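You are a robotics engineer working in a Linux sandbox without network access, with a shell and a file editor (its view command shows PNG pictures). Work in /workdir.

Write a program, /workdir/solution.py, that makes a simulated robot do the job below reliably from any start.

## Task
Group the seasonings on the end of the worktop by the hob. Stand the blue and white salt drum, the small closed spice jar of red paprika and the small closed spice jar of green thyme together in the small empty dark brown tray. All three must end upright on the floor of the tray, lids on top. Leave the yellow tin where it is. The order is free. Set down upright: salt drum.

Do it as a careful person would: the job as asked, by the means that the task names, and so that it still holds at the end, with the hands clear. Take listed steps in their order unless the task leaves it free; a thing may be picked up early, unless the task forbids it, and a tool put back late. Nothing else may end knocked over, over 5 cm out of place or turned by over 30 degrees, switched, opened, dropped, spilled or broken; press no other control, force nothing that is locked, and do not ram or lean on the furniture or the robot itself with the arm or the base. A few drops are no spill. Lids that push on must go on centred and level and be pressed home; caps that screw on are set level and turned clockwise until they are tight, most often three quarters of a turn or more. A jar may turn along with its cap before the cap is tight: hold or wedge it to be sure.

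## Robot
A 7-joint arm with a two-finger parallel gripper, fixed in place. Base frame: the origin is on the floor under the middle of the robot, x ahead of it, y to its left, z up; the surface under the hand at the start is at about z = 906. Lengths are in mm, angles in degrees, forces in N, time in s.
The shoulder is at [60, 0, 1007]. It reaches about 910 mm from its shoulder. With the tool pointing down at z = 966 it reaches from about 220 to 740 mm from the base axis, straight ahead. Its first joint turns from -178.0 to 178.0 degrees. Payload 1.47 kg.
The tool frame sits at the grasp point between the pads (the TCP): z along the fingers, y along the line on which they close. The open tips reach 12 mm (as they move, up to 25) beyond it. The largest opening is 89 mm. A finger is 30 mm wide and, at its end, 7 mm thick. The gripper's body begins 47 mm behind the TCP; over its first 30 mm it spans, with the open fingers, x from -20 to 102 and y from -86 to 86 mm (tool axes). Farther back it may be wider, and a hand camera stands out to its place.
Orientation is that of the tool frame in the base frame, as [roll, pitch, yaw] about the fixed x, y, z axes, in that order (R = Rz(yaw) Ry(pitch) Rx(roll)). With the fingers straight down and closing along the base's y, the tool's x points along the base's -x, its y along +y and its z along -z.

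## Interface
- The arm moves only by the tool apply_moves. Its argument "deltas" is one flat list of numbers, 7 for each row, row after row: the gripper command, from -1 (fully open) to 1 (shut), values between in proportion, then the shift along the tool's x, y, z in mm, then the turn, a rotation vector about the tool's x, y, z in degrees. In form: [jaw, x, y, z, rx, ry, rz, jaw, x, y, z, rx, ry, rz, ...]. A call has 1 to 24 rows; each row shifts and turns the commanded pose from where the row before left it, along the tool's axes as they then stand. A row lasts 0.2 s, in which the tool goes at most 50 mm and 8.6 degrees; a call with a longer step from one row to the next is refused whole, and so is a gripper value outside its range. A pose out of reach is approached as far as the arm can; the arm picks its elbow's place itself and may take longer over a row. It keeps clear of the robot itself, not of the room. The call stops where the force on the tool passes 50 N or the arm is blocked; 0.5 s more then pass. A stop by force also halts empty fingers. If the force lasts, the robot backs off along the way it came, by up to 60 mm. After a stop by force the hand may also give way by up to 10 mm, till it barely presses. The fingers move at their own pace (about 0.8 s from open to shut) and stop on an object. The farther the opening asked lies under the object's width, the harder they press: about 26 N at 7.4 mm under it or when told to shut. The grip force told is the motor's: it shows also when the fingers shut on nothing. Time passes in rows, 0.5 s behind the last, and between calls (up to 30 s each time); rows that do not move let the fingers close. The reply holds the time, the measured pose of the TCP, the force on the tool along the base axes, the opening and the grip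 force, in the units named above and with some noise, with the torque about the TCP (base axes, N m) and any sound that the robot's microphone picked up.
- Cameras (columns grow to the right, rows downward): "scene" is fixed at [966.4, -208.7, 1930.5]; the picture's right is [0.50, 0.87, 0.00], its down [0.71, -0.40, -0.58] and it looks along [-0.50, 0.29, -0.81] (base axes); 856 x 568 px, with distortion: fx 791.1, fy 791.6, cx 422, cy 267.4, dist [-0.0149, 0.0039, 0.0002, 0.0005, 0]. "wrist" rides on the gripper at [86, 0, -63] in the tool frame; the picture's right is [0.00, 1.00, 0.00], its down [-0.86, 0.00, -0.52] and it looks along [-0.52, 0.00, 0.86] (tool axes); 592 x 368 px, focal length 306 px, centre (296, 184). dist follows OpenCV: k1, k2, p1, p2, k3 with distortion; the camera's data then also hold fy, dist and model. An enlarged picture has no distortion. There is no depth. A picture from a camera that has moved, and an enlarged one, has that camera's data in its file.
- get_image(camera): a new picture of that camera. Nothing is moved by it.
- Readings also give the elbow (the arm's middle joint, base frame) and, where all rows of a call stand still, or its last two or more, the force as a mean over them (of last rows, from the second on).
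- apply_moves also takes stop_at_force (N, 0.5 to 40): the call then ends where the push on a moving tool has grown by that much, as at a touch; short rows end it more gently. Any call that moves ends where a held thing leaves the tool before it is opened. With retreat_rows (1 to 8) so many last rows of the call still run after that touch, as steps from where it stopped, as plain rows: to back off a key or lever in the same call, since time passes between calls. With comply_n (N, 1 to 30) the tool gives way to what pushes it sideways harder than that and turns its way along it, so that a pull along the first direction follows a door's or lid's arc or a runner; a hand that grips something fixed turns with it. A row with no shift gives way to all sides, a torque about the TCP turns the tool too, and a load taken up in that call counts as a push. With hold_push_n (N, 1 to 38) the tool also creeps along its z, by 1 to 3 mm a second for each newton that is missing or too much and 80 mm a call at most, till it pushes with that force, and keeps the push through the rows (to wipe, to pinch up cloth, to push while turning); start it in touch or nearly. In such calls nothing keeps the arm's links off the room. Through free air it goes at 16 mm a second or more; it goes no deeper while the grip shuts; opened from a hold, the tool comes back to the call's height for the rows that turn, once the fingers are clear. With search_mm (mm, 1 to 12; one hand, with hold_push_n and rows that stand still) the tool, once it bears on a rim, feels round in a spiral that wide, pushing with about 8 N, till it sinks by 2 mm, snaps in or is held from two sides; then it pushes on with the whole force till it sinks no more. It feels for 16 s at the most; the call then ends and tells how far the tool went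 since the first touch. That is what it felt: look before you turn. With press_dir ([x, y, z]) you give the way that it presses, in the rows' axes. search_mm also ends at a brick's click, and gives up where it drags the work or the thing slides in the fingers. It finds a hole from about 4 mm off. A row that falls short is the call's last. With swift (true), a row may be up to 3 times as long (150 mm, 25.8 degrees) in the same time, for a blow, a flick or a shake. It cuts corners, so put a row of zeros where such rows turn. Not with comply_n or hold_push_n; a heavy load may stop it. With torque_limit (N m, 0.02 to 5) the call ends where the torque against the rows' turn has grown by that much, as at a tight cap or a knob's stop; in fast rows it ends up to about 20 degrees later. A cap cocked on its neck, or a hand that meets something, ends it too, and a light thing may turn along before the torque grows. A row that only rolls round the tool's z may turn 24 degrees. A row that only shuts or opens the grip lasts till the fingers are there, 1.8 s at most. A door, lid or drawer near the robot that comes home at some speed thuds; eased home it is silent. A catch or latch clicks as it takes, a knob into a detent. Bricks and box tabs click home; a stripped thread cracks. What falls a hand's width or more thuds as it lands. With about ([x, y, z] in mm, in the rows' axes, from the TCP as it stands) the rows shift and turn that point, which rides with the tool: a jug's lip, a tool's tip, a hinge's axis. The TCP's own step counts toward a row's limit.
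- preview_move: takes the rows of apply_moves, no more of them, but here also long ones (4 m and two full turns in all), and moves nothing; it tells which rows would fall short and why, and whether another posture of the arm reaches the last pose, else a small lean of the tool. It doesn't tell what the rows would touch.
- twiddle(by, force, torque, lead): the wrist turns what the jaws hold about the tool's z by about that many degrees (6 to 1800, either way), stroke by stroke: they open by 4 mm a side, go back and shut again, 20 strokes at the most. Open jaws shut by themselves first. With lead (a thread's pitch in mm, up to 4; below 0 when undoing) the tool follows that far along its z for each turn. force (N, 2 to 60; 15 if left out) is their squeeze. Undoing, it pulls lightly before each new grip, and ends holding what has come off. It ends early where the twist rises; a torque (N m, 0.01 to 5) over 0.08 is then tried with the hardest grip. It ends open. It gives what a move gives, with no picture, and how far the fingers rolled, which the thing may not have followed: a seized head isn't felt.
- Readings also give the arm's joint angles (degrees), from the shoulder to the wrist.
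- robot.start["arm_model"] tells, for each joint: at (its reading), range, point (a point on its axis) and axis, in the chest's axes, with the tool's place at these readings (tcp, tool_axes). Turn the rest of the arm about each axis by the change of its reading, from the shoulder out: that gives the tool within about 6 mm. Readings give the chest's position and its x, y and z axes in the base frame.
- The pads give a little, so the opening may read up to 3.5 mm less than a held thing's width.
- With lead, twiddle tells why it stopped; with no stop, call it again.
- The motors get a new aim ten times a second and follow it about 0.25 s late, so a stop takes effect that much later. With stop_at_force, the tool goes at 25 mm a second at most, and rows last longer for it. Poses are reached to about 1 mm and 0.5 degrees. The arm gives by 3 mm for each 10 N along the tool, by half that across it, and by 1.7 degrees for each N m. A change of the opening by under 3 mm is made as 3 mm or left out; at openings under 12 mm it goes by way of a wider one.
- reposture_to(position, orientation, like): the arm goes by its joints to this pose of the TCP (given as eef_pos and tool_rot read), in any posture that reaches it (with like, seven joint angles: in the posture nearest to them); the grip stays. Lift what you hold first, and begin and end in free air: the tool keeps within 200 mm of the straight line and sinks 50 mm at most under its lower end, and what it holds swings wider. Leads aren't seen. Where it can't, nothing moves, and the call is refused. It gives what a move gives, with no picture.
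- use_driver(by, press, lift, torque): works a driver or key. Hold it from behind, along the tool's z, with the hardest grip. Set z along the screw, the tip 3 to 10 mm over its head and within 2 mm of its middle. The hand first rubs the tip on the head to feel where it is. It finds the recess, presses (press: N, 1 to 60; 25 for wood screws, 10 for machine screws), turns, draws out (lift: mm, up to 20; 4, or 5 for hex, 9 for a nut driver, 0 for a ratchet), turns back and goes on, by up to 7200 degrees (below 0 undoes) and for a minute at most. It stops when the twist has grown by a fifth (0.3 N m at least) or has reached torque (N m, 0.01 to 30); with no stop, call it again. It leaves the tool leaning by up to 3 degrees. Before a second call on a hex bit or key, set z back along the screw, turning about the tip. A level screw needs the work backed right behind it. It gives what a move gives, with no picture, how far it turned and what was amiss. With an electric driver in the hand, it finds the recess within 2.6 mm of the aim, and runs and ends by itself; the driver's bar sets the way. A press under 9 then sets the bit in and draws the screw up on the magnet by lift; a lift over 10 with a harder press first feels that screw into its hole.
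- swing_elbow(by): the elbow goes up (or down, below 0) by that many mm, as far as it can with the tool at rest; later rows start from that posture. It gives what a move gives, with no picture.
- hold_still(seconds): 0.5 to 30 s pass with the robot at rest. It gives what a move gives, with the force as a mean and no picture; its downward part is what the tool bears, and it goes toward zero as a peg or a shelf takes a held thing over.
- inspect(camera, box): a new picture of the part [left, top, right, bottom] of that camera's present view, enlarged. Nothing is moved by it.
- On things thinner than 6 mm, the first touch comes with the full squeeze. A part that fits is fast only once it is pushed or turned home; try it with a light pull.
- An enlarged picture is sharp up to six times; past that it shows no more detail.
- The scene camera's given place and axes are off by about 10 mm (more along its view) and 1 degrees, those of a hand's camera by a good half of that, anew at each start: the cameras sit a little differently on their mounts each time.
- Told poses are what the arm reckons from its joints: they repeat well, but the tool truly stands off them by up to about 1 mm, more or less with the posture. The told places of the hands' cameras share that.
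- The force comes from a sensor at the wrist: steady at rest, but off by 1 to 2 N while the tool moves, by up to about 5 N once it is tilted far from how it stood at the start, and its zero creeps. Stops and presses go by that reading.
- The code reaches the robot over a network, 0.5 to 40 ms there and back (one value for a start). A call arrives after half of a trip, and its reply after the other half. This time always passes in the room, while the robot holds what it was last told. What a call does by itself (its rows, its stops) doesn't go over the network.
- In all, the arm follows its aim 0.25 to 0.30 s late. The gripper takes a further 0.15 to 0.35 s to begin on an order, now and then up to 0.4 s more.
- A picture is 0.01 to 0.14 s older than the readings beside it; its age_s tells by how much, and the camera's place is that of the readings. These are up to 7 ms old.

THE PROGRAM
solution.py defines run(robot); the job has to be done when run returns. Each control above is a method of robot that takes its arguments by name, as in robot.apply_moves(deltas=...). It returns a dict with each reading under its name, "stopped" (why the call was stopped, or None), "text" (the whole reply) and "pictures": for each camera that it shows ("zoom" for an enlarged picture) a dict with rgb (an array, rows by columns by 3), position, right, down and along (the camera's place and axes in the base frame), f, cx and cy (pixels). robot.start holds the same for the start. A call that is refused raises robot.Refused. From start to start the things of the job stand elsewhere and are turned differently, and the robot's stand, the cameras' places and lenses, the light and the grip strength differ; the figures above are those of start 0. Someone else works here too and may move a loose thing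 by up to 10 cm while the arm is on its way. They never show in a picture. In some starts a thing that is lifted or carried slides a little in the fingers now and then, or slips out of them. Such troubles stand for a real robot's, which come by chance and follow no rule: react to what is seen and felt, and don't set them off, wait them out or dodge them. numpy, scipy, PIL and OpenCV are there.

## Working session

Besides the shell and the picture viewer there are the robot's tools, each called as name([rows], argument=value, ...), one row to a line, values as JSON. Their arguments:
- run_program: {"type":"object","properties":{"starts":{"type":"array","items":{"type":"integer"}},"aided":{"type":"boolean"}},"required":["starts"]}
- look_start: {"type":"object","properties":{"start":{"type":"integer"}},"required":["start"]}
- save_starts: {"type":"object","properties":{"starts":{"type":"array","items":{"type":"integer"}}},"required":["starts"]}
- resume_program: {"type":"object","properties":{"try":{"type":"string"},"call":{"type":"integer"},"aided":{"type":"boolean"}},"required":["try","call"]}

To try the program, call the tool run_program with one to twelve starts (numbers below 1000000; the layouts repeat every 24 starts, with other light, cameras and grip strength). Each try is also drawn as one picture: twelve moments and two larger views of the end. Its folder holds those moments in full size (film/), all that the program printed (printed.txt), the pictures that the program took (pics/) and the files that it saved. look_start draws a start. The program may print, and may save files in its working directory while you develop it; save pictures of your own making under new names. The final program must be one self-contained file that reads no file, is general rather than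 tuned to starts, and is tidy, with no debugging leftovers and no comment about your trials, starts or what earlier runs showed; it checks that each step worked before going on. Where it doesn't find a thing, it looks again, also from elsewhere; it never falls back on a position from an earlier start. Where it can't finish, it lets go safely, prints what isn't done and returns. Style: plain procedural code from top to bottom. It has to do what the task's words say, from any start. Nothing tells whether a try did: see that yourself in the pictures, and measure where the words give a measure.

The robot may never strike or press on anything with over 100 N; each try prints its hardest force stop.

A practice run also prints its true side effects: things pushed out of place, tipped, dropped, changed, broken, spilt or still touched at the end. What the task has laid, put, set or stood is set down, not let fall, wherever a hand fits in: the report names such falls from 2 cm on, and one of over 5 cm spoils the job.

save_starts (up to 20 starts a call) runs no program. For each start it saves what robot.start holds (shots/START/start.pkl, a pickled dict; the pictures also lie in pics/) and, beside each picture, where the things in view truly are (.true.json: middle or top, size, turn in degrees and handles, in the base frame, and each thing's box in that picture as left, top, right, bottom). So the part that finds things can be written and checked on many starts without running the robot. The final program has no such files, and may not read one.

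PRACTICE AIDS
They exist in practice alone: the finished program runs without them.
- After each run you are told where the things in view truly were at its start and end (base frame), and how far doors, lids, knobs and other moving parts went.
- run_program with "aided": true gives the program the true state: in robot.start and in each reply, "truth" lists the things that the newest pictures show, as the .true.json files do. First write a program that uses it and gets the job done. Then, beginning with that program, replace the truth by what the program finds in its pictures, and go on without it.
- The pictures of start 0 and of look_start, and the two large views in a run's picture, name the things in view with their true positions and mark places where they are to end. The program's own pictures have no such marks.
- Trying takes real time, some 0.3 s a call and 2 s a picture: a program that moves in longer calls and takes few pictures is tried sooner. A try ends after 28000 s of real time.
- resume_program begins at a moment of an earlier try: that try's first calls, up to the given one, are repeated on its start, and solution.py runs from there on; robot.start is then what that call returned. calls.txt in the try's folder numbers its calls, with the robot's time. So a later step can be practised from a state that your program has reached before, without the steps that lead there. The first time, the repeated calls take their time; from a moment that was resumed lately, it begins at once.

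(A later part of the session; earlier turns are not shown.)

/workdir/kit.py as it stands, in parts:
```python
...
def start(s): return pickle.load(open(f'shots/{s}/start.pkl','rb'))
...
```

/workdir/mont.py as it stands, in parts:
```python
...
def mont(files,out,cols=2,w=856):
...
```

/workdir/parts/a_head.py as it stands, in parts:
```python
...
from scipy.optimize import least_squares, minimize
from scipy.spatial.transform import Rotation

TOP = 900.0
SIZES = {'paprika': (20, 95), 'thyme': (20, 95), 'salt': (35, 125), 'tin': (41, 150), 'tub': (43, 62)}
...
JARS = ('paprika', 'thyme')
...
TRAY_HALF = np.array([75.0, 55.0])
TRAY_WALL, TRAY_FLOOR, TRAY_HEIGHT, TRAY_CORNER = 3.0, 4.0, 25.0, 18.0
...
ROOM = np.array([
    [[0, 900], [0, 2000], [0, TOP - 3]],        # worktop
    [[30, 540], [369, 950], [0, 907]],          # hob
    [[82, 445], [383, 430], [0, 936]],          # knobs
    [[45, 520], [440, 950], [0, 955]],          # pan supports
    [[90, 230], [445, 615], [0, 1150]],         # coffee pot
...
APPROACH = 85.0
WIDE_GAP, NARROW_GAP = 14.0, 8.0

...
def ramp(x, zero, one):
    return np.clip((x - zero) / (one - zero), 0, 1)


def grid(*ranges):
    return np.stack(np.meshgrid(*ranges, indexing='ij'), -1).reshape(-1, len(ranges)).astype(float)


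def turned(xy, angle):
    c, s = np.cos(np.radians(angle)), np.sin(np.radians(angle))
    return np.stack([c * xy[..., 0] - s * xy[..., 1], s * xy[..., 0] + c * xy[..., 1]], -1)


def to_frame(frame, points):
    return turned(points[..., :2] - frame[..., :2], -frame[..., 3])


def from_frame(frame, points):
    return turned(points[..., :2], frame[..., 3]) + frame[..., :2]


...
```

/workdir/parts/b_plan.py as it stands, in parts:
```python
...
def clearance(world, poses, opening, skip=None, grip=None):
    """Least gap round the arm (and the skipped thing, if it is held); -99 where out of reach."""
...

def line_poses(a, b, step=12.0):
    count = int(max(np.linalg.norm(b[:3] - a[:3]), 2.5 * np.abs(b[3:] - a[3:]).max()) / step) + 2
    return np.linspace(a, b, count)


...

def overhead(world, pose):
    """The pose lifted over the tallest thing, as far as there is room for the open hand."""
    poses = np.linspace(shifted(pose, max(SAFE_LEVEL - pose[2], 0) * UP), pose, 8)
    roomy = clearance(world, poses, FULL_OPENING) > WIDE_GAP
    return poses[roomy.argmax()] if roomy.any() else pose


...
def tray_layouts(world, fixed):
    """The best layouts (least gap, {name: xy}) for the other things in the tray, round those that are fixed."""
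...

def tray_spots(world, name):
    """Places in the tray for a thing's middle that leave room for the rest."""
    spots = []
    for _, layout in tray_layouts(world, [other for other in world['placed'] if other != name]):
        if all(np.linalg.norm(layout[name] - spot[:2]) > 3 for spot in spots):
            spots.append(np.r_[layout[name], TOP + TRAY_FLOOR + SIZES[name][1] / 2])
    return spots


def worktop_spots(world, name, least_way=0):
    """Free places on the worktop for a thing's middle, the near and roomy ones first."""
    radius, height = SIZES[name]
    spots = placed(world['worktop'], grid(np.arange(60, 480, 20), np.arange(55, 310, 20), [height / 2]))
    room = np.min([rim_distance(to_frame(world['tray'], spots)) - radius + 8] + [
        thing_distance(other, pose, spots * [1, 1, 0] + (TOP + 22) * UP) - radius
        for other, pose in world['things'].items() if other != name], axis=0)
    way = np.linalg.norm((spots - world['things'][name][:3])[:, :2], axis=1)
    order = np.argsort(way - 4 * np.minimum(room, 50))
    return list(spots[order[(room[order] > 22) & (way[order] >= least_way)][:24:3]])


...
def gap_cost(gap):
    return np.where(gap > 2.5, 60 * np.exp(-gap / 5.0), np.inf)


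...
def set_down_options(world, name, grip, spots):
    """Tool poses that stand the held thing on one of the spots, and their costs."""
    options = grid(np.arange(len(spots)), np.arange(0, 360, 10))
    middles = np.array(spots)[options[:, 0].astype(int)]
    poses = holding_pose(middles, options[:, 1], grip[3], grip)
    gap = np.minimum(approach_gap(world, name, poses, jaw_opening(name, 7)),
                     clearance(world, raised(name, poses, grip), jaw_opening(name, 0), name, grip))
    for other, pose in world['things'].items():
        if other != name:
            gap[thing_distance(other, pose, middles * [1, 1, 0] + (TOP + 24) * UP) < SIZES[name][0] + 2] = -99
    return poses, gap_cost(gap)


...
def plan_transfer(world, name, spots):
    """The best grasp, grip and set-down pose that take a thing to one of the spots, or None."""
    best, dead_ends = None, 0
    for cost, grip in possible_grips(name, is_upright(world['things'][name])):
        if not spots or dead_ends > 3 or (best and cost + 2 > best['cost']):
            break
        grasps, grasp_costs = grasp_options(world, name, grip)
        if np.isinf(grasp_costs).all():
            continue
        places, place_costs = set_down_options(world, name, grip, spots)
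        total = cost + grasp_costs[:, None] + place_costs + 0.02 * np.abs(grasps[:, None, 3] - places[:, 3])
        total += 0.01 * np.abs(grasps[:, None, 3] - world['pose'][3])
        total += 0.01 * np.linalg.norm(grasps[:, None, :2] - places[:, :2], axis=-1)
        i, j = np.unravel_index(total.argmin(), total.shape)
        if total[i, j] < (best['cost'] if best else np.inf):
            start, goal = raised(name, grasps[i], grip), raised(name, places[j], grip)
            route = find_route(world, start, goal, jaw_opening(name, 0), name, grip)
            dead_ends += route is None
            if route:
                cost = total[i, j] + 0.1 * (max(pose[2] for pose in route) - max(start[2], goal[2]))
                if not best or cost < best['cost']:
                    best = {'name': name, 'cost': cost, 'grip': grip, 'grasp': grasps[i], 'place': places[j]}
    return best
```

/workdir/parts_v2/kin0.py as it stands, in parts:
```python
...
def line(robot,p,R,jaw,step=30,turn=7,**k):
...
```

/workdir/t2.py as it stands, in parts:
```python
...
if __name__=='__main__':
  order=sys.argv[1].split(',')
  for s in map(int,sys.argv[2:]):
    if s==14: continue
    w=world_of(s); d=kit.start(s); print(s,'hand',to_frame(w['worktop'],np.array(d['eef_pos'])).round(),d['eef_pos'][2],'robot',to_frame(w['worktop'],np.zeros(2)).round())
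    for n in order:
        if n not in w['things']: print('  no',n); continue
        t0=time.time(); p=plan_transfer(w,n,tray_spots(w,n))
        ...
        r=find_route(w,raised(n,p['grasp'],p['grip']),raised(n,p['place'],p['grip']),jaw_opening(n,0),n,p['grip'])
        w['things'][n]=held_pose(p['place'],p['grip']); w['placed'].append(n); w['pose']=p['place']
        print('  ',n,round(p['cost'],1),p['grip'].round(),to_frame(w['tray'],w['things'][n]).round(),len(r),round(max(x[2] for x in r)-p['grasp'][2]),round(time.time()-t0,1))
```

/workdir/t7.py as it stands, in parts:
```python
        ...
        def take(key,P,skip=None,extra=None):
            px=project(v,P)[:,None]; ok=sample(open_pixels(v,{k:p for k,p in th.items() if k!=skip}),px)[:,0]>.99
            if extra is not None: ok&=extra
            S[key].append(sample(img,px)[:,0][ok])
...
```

```bash
cd /workdir && cat >> dev.py <<'EOF'
def plan_map(w,routes=(),title=''):
    im=np.full((560,800,3),255,'u1'); P=lambda p:tuple((to_frame(w['worktop'],np.asarray(p))*[1,-1]+[100,500]).round().astype(int).tolist())
    for b in ROOM: cv2.rectangle(im,(int(b[0,0]+100),int(500-b[1,0])),(int(b[0,1]+100),int(500-b[1,1])),(200,200,200) if b[2,0] else (90,90,90))
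    C={'salt':(255,0,0),'paprika':(0,0,255),'thyme':(0,160,0),'tin':(0,200,230),'tub':(150,150,150)}
    cv2.polylines(im,[np.array([P(from_frame(w['tray'],TRAY_HALF*k)) for k in([1,1],[1,-1],[-1,-1],[-1,1])])],True,(0,60,120),2)
    for n,p in w['things'].items(): cv2.circle(im,P(p),SIZES[n][0],C[n],-1)
    for n,r in routes:
        cv2.polylines(im,[np.array([P(p) for p in r])],False,C[n],2)
        for p in r: cv2.line(im,P(p),P(p[:2]+turned(np.array([30.,0]),p[3])),(0,0,0),1)
    cv2.putText(im,title,(5,25),0,.8,(0,0,0),2); return im
EOF
python - <<'EOF'
b=open('/workdir/parts/b_plan.py').read()
i=b.index('def tray_spots'); j=b.index('def worktop_spots')
b=b[:i]+'''def tray_spots(world, name):
    """Places [x, y, z, cost] in the tray for a thing's middle; the best leave the rest a short way to theirs."""
    spots = []
    for _, layout in tray_layouts(world, [other for other in world['placed'] if other != name]):
        ways = [np.linalg.norm(xy - world['things'][other][:2]) for other, xy in layout.items()
                if other != name and other in world['things']]
        spots.append(np.r_[layout[name], TOP + TRAY_FLOOR + SIZES[name][1] / 2, 0.15 * sum(ways)])
    spots = np.array(sorted(spots, key=lambda spot: spot[3]))
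    spots[:, 3] -= spots[0, 3]
    return spots[np.sort(np.unique(np.round(spots[:, :2] / 3), axis=0, return_index=True)[1])]


'''+b[j:]
b=b.replace('''"""Free places on the worktop for a thing's middle, the near and roomy ones first."""''','''"""Free places [x, y, z, cost] on the worktop for a thing's middle; the best are near and roomy."""''')
b=b.replace('''    order = np.argsort(way - 4 * np.minimum(room, 50))
    return list(spots[order[(room[order] > 22) & (way[order] >= least_way)][:24:3]])
''','''    spots = np.c_[spots, 0.02 * way + 0.08 * np.maximum(50 - room, 0)][(room > 22) & (way >= least_way)]
    return spots[np.argsort(spots[:, 3])[:24:3]]
''')
b=b.replace('''    middles = np.array(spots)[options[:, 0].astype(int)]
''','''    middles, costs = np.hsplit(spots[options[:, 0].astype(int)], [3])
''')
b=b.replace('''< SIZES[name][0] + 2] = -99
    return poses, gap_cost(gap)''','''< SIZES[name][0] + 2] = -99
    return poses, gap_cost(gap) + costs[:, 0]''')
b=b.replace("if not spots or dead_ends","if not len(spots) or dead_ends")
open('/workdir/parts/b_plan.py','w').write(b)
t=open('/workdir/t2.py').read()
t=t.replace("order=sys.argv[1].split(',')","order=sys.argv[1].split(','); ims=[]")
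t=t.replace("    for n in order:","    RR=[]\n    for n in order:")
t=t.replace("        w['things'][n]=held_pose","        RR.append((n,[p['grasp']]+r)); w['things'][n]=held_pose")
t=t.replace("; print(s,'hand',to_frame(w['worktop'],np.array(d['eef_pos'])).round(),d['eef_pos'][2],'robot',to_frame(w['worktop'],np.zeros(2)).round())","; print(s,end=' ')")
t=t.replace("print('  ',n,round(p['cost'],1),p['grip'].round(),to_frame(w['tray'],w['things'][n]).round(),len(r),round(max(x[2] for x in r)-p['grasp'][2]),round(time.time()-t0,1))","print(' |',n[:3],round(p['cost']),'d',round(SIZES[n][1]/2-np.linalg.norm(p['grip'][:3])),'p',int(p['grip'][3]),'legs',len(r),'up',round(max(x[2] for x in r)-p['grasp'][2]),'t',round(time.time()-t0,1),end='')")
t+="    print(); ims.append(plan_map(w,RR,str(s)))\n  mont(ims,'tmp/a.png',4,480)\n"
open('/workdir/t2.py','w').write(t)
EOF
cd /workdir && python t2.py paprika,thyme,salt $(seq 0 13) 15 16 17
```

```text
0  | pap 9 d 30 p 0 legs 1 up 42 t 2.1 | thy 16 d 40 p 12 legs 1 up 42 t 2.8 | sal 6 d 40 p 0 legs 1 up 42 t 0.2
1  | pap 7 d 30 p 0 legs 1 up 42 t 1.2 | thy 18 d 40 p -12 legs 1 up 42 t 2.2 | sal 6 d 40 p 0 legs 2 up 42 t 0.8
2  | pap 10 d 30 p 12 legs 1 up 42 t 2.1 | thy 17 d 40 p 12 legs 2 up 42 t 3.2 | sal 13 d 40 p 42 legs 2 up 42 t 4.1
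3  | pap 8 d 30 p 0 legs 1 up 42 t 1.4 | thy 19 d 40 p 12 legs 1 up 42 t 1.9 | sal 12 d 30 p 22 legs 2 up 42 t 2.0
4  | pap 12 d 30 p 12 legs 2 up 42 t 3.3 | thy 17 d 40 p -12 legs 2 up 42 t 2.3 | sal 6 d 40 p 0 legs 2 up 42 t 0.6
5  | pap 8 d 30 p 0 legs 1 up 42 t 1.5 | thy 24 d 40 p 12 legs 1 up 42 t 2.6 | sal 6 d 40 p 0 legs 2 up 42 t 0.4
6  | pap 8 d 30 p 0 legs 1 up 42 t 1.5 | thy 18 d 40 p 12 legs 2 up 42 t 2.8 | sal 42 d 21 p 42 legs 4 up 118 t 23.7
7  | pap 9 d 30 p 0 legs 1 up 42 t 2.0 | thy 19 d 40 p 12 legs 1 up 42 t 3.0 | sal 13 d 40 p 42 legs 2 up 42 t 2.2
8  | pap 7 d 30 p 0 legs 1 up 42 t 1.1 | thy 17 d 40 p -12 legs 2 up 42 t 2.6 | sal 6 d 40 p 0 legs 2 up 42 t 0.6
9  | pap 7 d 30 p 0 legs 1 up 42 t 1.1 | thy 19 d 40 p 12 legs 2 up 42 t 2.6 | sal 12 d 30 p 12 legs 2 up 42 t 3.3
10  | pap 8 d 30 p 0 legs 1 up 42 t 1.3 | thy 17 d 40 p 12 legs 1 up 42 t 3.0 | sal 9 d 40 p 0 legs 1 up 42 t 0.6
11  | pap 8 d 30 p 0 legs 1 up 42 t 1.4 | thy 20 d 40 p 22 legs 1 up 42 t 2.4 | sal 6 d 40 p 0 legs 2 up 42 t 0.4
12  | pap 9 d 30 p 0 legs 1 up 42 t 1.8 | thy 28 d 30 p 12 legs 1 up 42 t 3.0 | sal 8 d 40 p 0 legs 1 up 42 t 0.5
13  | pap 9 d 30 p 0 legs 2 up 42 t 2.5 | thy 18 d 40 p 12 legs 2 up 42 t 2.8 | sal 8 d 40 p 0 legs 2 up 42 t 2.2
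15  | pap 8 d 30 p 0 legs 1 up 42 t 1.6 | thy 17 d 40 p 12 legs 1 up 42 t 2.5 | sal 15 d 40 p 42 legs 2 up 42 t 1.9
16  | pap 7 d 30 p 0 legs 1 up 42 t 1.4 | thy 20 d 40 p 12 legs 2 up 42 t 2.6 | sal 20 d 30 p -12 legs 3 up 118 t 63.6
17  | pap 8 d 30 p 0 legs 1 up 42 t 1.4 | thy 17 d 40 p -12 legs 1 up 42 t 2.7 | sal 8 d 40 p 0 legs 1 up 42 t 0.6
```

View /workdir/tmp/a.png

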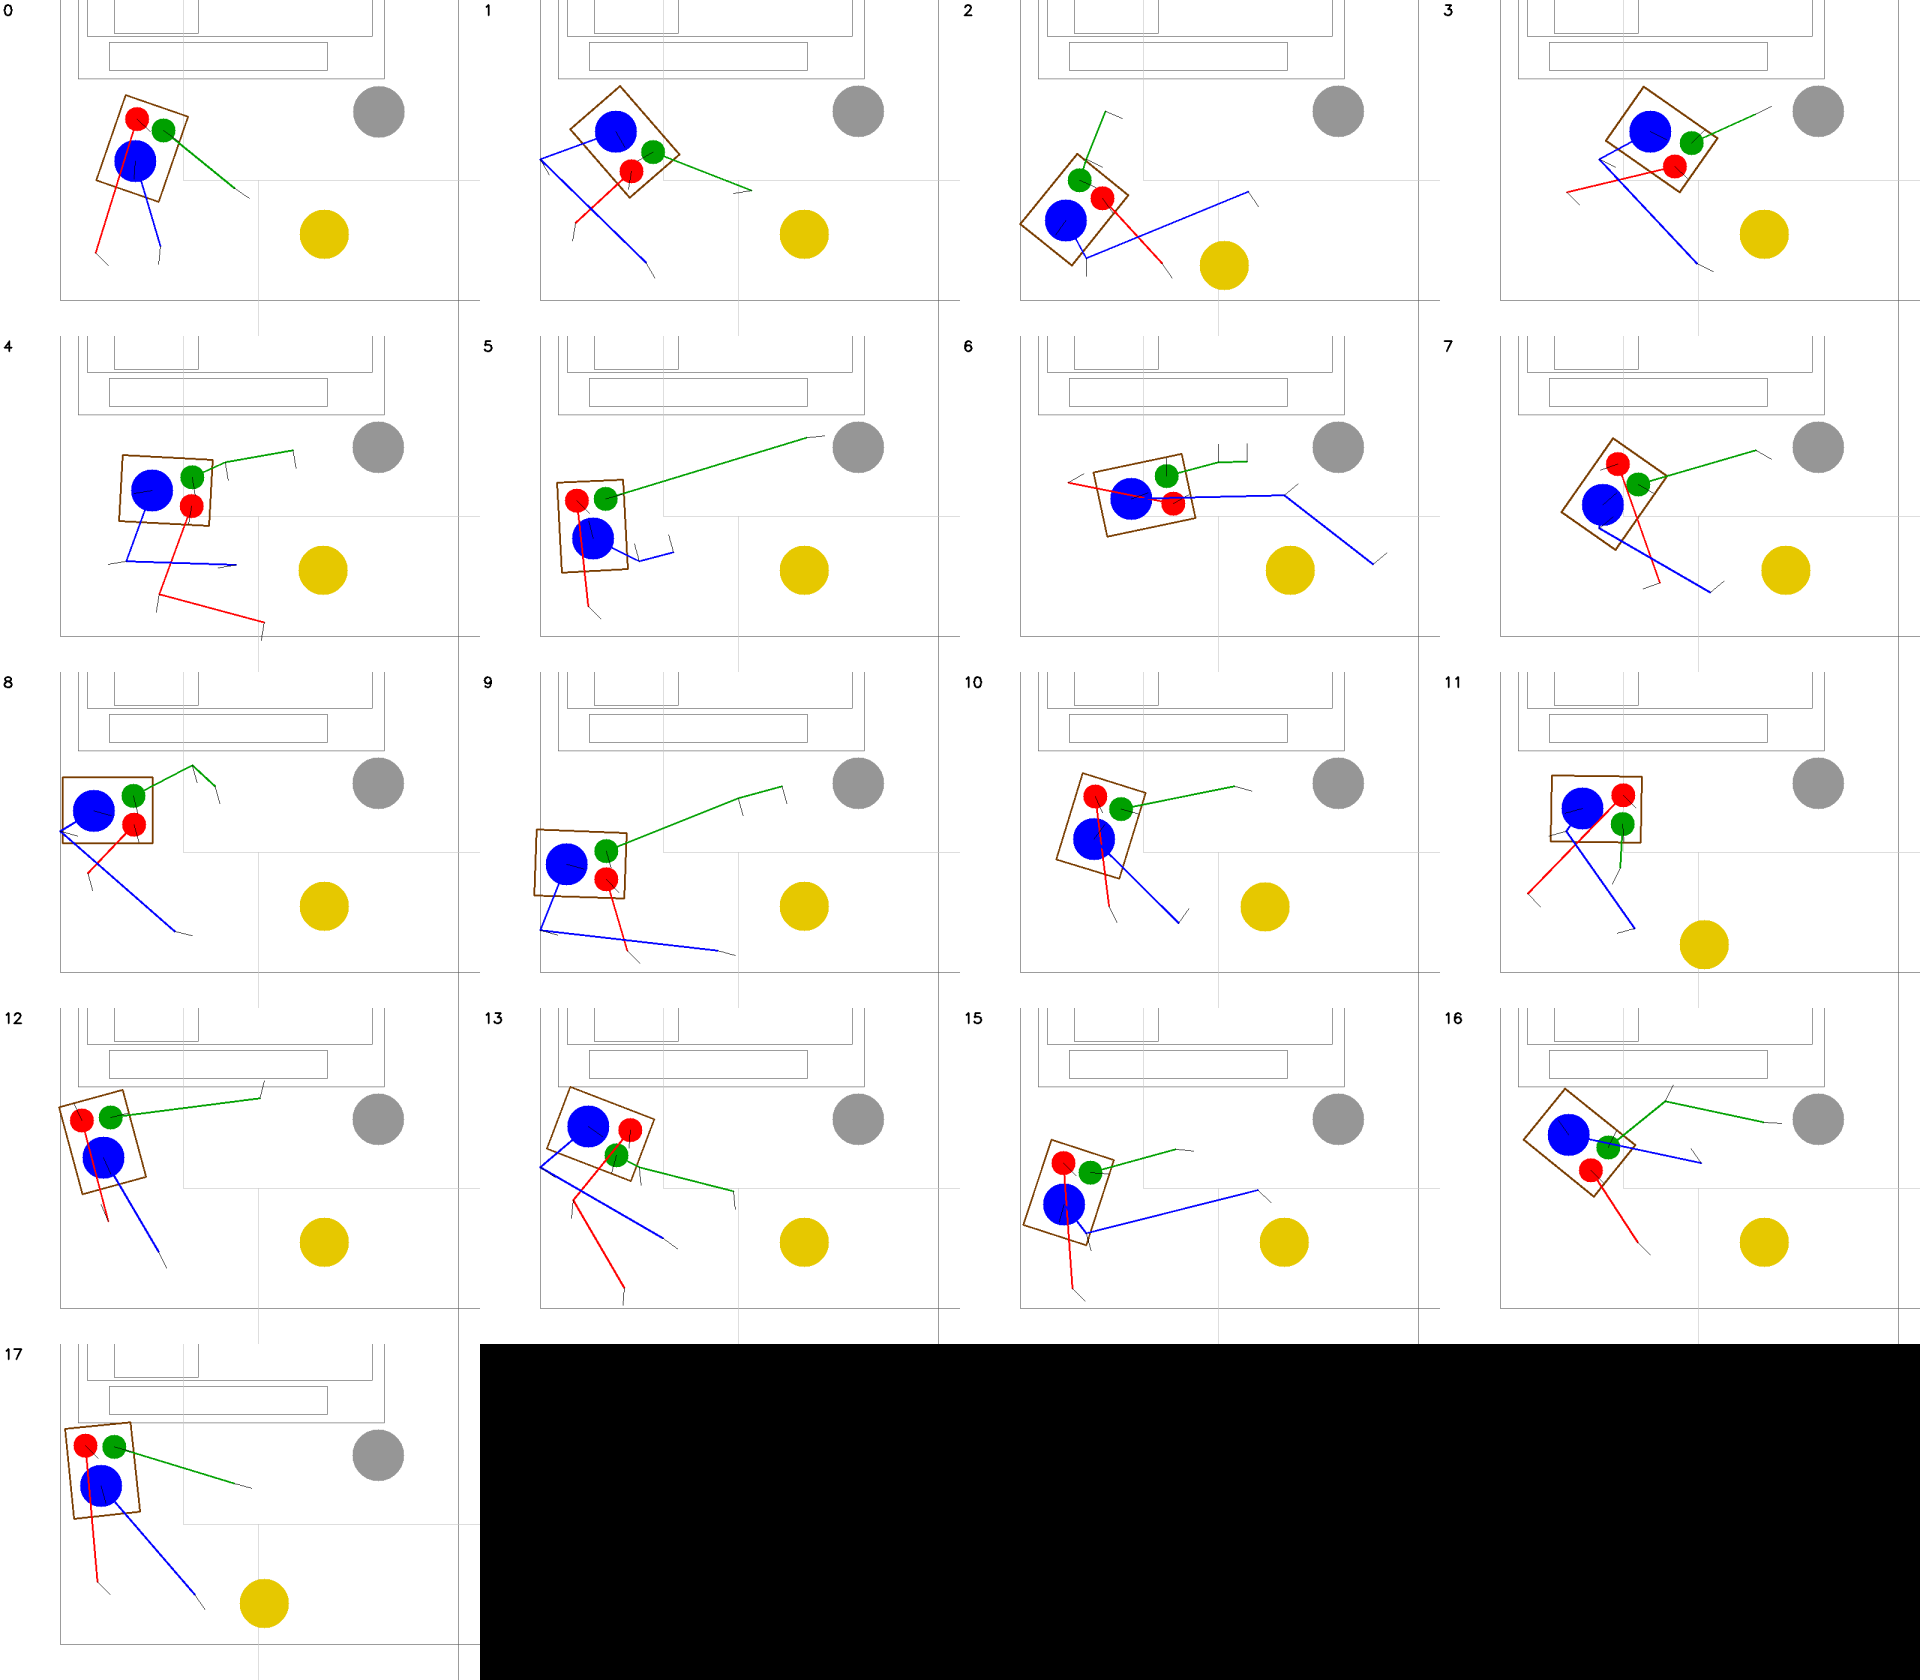

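```bash
cd /workdir && python - <<'EOF'
b=open('parts/b_plan.py').read()
i=b.index('def line_poses'); j=b.index('def overhead')
b=b[:i]+'''def pose_distance(a, b):
    return np.hypot(np.linalg.norm((b - a)[..., :3], axis=-1), 1.5 * np.linalg.norm((b - a)[..., 3:], axis=-1))


def pose_lattice(start, goal, levels):
    """Poses all round the way from start to goal, and the pairs of them that are neighbours."""
    x, y = (np.union1d(np.arange(min(a, b) - 137, max(a, b) + 150, 25), [a, b]) for a, b in zip(start[:2], goal[:2]))
    z = np.union1d([start[2], goal[2]], max(start[2], goal[2]) + np.array(levels))
    shares = np.linspace(0, 1, int(np.abs(goal[3:] - start[3:]).max() / 35) + 2)
    nodes = grid(x, y, z, shares)
    index = np.arange(len(nodes)).reshape(len(x), len(y), len(z), len(shares))
    pairs = [(index.take(range(count - 1), axis).ravel(), index.take(range(1, count), axis).ravel())
             for axis, count in enumerate(index.shape)]
    return np.c_[nodes[:, :3], start[3:] + nodes[:, 3:] * (goal[3:] - start[3:])], np.hstack(pairs)


def find_route(world, start, goal, opening, skip=None, grip=None):
    """A short, clear chain of straight moves from start to goal, or None. Loads stay low and over the worktop."""
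    ends = np.array([start, goal])
    end_gaps = np.maximum(clearance(world, ends, opening, skip, grip), -5)

    def tolls(poses):
        """What a millimetre costs at each pose. Near its ends a route may be as narrow as it is there."""
        away = np.linalg.norm(poses[:, None, :3] - ends[:, :3], axis=-1)
        gaps = np.concatenate([clearance(world, part, opening, skip, grip) for part in in_parts(poses, 300)])
        costs = 1 + 4 * ramp(gaps, WIDE_GAP, NARROW_GAP)
        if grip is not None:
            costs += np.maximum(poses[:, 2] - ends[:, 2].max(), 0) / 8
            costs += 10 * ramp(to_frame(world['worktop'], poses).min(1), 50, 15)
        need = np.minimum(NARROW_GAP, (end_gaps - 1 + 0.12 * away).min(1))
        return np.where((gaps > need) | (away[:, 0] < 1), costs, np.inf)

    def leg_cost(a, b):
        return tolls(np.linspace(a, b, int(pose_distance(a, b) / 8) + 2)).mean() * (pose_distance(a, b) + 1e-3)

    def straighten(path):
        """Cut the corners of a path wherever that costs no more; None if a step of it is blocked."""
        steps = [leg_cost(a, b) for a, b in zip(path, path[1:])]
        route, i = [], 0
        while i < len(steps):
            i = next((j for j in range(len(steps), i, -1) if leg_cost(path[i], path[j]) < sum(steps[i:j]) + 15), None)
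            if i is None:
                return None
            route.append(path[i])
        return route

    if leg_cost(start, goal) < 1.3 * pose_distance(start, goal) + 150:
        return [goal]
    for levels in ([0], [0, 40, 80, 130, 180]):
        nodes, (a, b) = pose_lattice(start, goal, levels)
        costs = tolls(nodes)
        first, last = (pose_distance(nodes, end).argmin() for end in ends)
        for _ in range(4):
            weights = (costs[a] + costs[b]) / 2 * (pose_distance(nodes[a], nodes[b]) + 1e-3)
            totals, onward = dijkstra(csr_matrix((weights, (a, b)), (len(nodes),) * 2), False, last, True)
            if np.isinf(totals[first]):
                break
            path = [first]
            while path[-1] != last:
                path.append(onward[path[-1]])
            route = straighten([start, *nodes[path[1:-1]], goal])
            if route:
                return route
            costs[path[1:-1]] *= 3
    return None


'''+b[j:]
b=b.replace("""        ways = [np.linalg.norm(xy - world['things'][other][:2]) for other, xy in layout.items()
                if other != name and other in world['things']]
        spots.append(np.r_[layout[name], TOP + TRAY_FLOOR + SIZES[name][1] / 2, 0.15 * sum(ways)])""",
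"""        cost = sum((0.06 if other in JARS else 0.4) * np.linalg.norm(xy - world['things'][other][:2])
                   for other, xy in layout.items() if other != name and other in world['things'])
        spots.append(np.r_[layout[name], TOP + TRAY_FLOOR + SIZES[name][1] / 2, cost])""")
open('parts/b_plan.py','w').write(b)
a=open('parts/a_head.py').read()
a=a.replace("from scipy.spatial","from scipy.sparse import csr_matrix\nfrom scipy.sparse.csgraph import dijkstra\nfrom scipy.spatial")
a=a.replace("def turned(xy, angle):","def in_parts(rows, size):\n    return np.array_split(rows, len(rows) // size + 1)\n\n\ndef turned(xy, angle):")
a=a.replace("WIDE_GAP, NARROW_GAP = 14.0, 8.0","WIDE_GAP, NARROW_GAP = 16.0, 8.0")
open('parts/a_head.py','w').write(a)
EOF
python t2.py paprika,thyme,salt $(seq 0 13) 15 16 17
```

```text
0  | pap 9 d 30 p 0 legs 1 up 42 t 2.6 | thy 17 d 40 p 12 legs 1 up 42 t 3.1 | sal 6 d 40 p 0 legs 1 up 42 t 0.2
1  | pap 7 d 30 p 0 legs 1 up 42 t 1.3 | thy 17 d 40 p 12 legs 1 up 42 t 3.0 | sal 10 d 40 p 0 legs 1 up 42 t 0.9
2  | pap 10 d 30 p 12 legs 1 up 42 t 2.4 | thy 17 d 40 p -12 legs 1 up 42 t 3.8 | sal 15 d 40 p 42 legs 1 up 42 t 1.5
3  | pap 7 d 30 p 0 legs 1 up 42 t 1.4 | thy 19 d 40 p 12 legs 1 up 42 t 3.1 | sal 14 d 30 p 22 legs 1 up 42 t 1.1
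4  | pap 12 d 30 p 12 legs 2 up 42 t 4.8 | thy 17 d 40 p -12 legs 1 up 42 t 3.6 | sal 8 d 40 p 0 legs 1 up 42 t 0.6
5  | pap 8 d 30 p 0 legs 1 up 42 t 1.5 | thy 24 d 40 p 12 legs 1 up 42 t 2.6 | sal 6 d 40 p 0 legs 1 up 42 t 0.1
6  | pap 8 d 30 p 0 legs 1 up 42 t 1.7 | thy 18 d 40 p 12 legs 2 up 42 t 2.4 | sal 27 d 12 p 42 legs 3 up 42 t 1.7
7  | pap 9 d 30 p 0 legs 1 up 42 t 1.8 | thy 19 d 40 p 12 legs 1 up 42 t 2.7 | sal 11 d 40 p 42 legs 1 up 42 t 0.8
8  | pap 7 d 30 p 0 legs 2 up 42 t 1.4 | thy 15 d 40 p -12 legs 1 up 42 t 2.9 | sal 10 d 40 p 0 legs 1 up 42 t 0.8
9  | pap 7 d 30 p 0 legs 2 up 42 t 2.0 | thy 17 d 40 p 12 legs 1 up 42 t 2.9 | sal 15 d 30 p -12 legs 1 up 42 t 1.9
10  | pap 8 d 30 p 0 legs 1 up 42 t 1.7 | thy 18 d 40 p 12 legs 1 up 42 t 3.2 | sal 6 d 40 p 0 legs 1 up 42 t 0.2
11  | pap 8 d 30 p 0 legs 1 up 42 t 1.6 | thy 18 d 40 p -12 legs 1 up 42 t 2.7 | sal 7 d 40 p 0 legs 1 up 42 t 0.2
12  | pap 9 d 30 p 0 legs 1 up 42 t 2.0 | thy 28 d 30 p 12 legs 1 up 42 t 3.5 | sal 8 d 40 p 0 legs 1 up 42 t 0.5
13  | pap 9 d 30 p 0 legs 2 up 42 t 2.7 | thy 18 d 40 p 12 legs 2 up 42 t 3.1 | sal 7 d 40 p 0 legs 1 up 42 t 0.4
15  | pap 7 d 30 p 0 legs 1 up 42 t 1.4 | thy 18 d 40 p 12 legs 1 up 42 t 3.4 | sal 15 d 30 p -22 legs 1 up 42 t 1.6
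16  | pap 8 d 30 p 0 legs 1 up 42 t 1.5 | thy 20 d 40 p 12 legs 2 up 42 t 3.5 | sal 6 d 40 p 0 legs 1 up 42 t 0.3
17  | pap 8 d 30 p 0 legs 1 up 42 t 1.5 | thy 17 d 40 p -12 legs 1 up 42 t 3.4 | sal 8 d 40 p 0 legs 1 up 42 t 0.7b_plan:179: RuntimeWarning: overflow encountered in exp
scipy/optimize/_numdiff.py:686: RuntimeWarning: invalid value encountered in subtract
  df = [f_eval - f0 for f_eval in f_evals]
```

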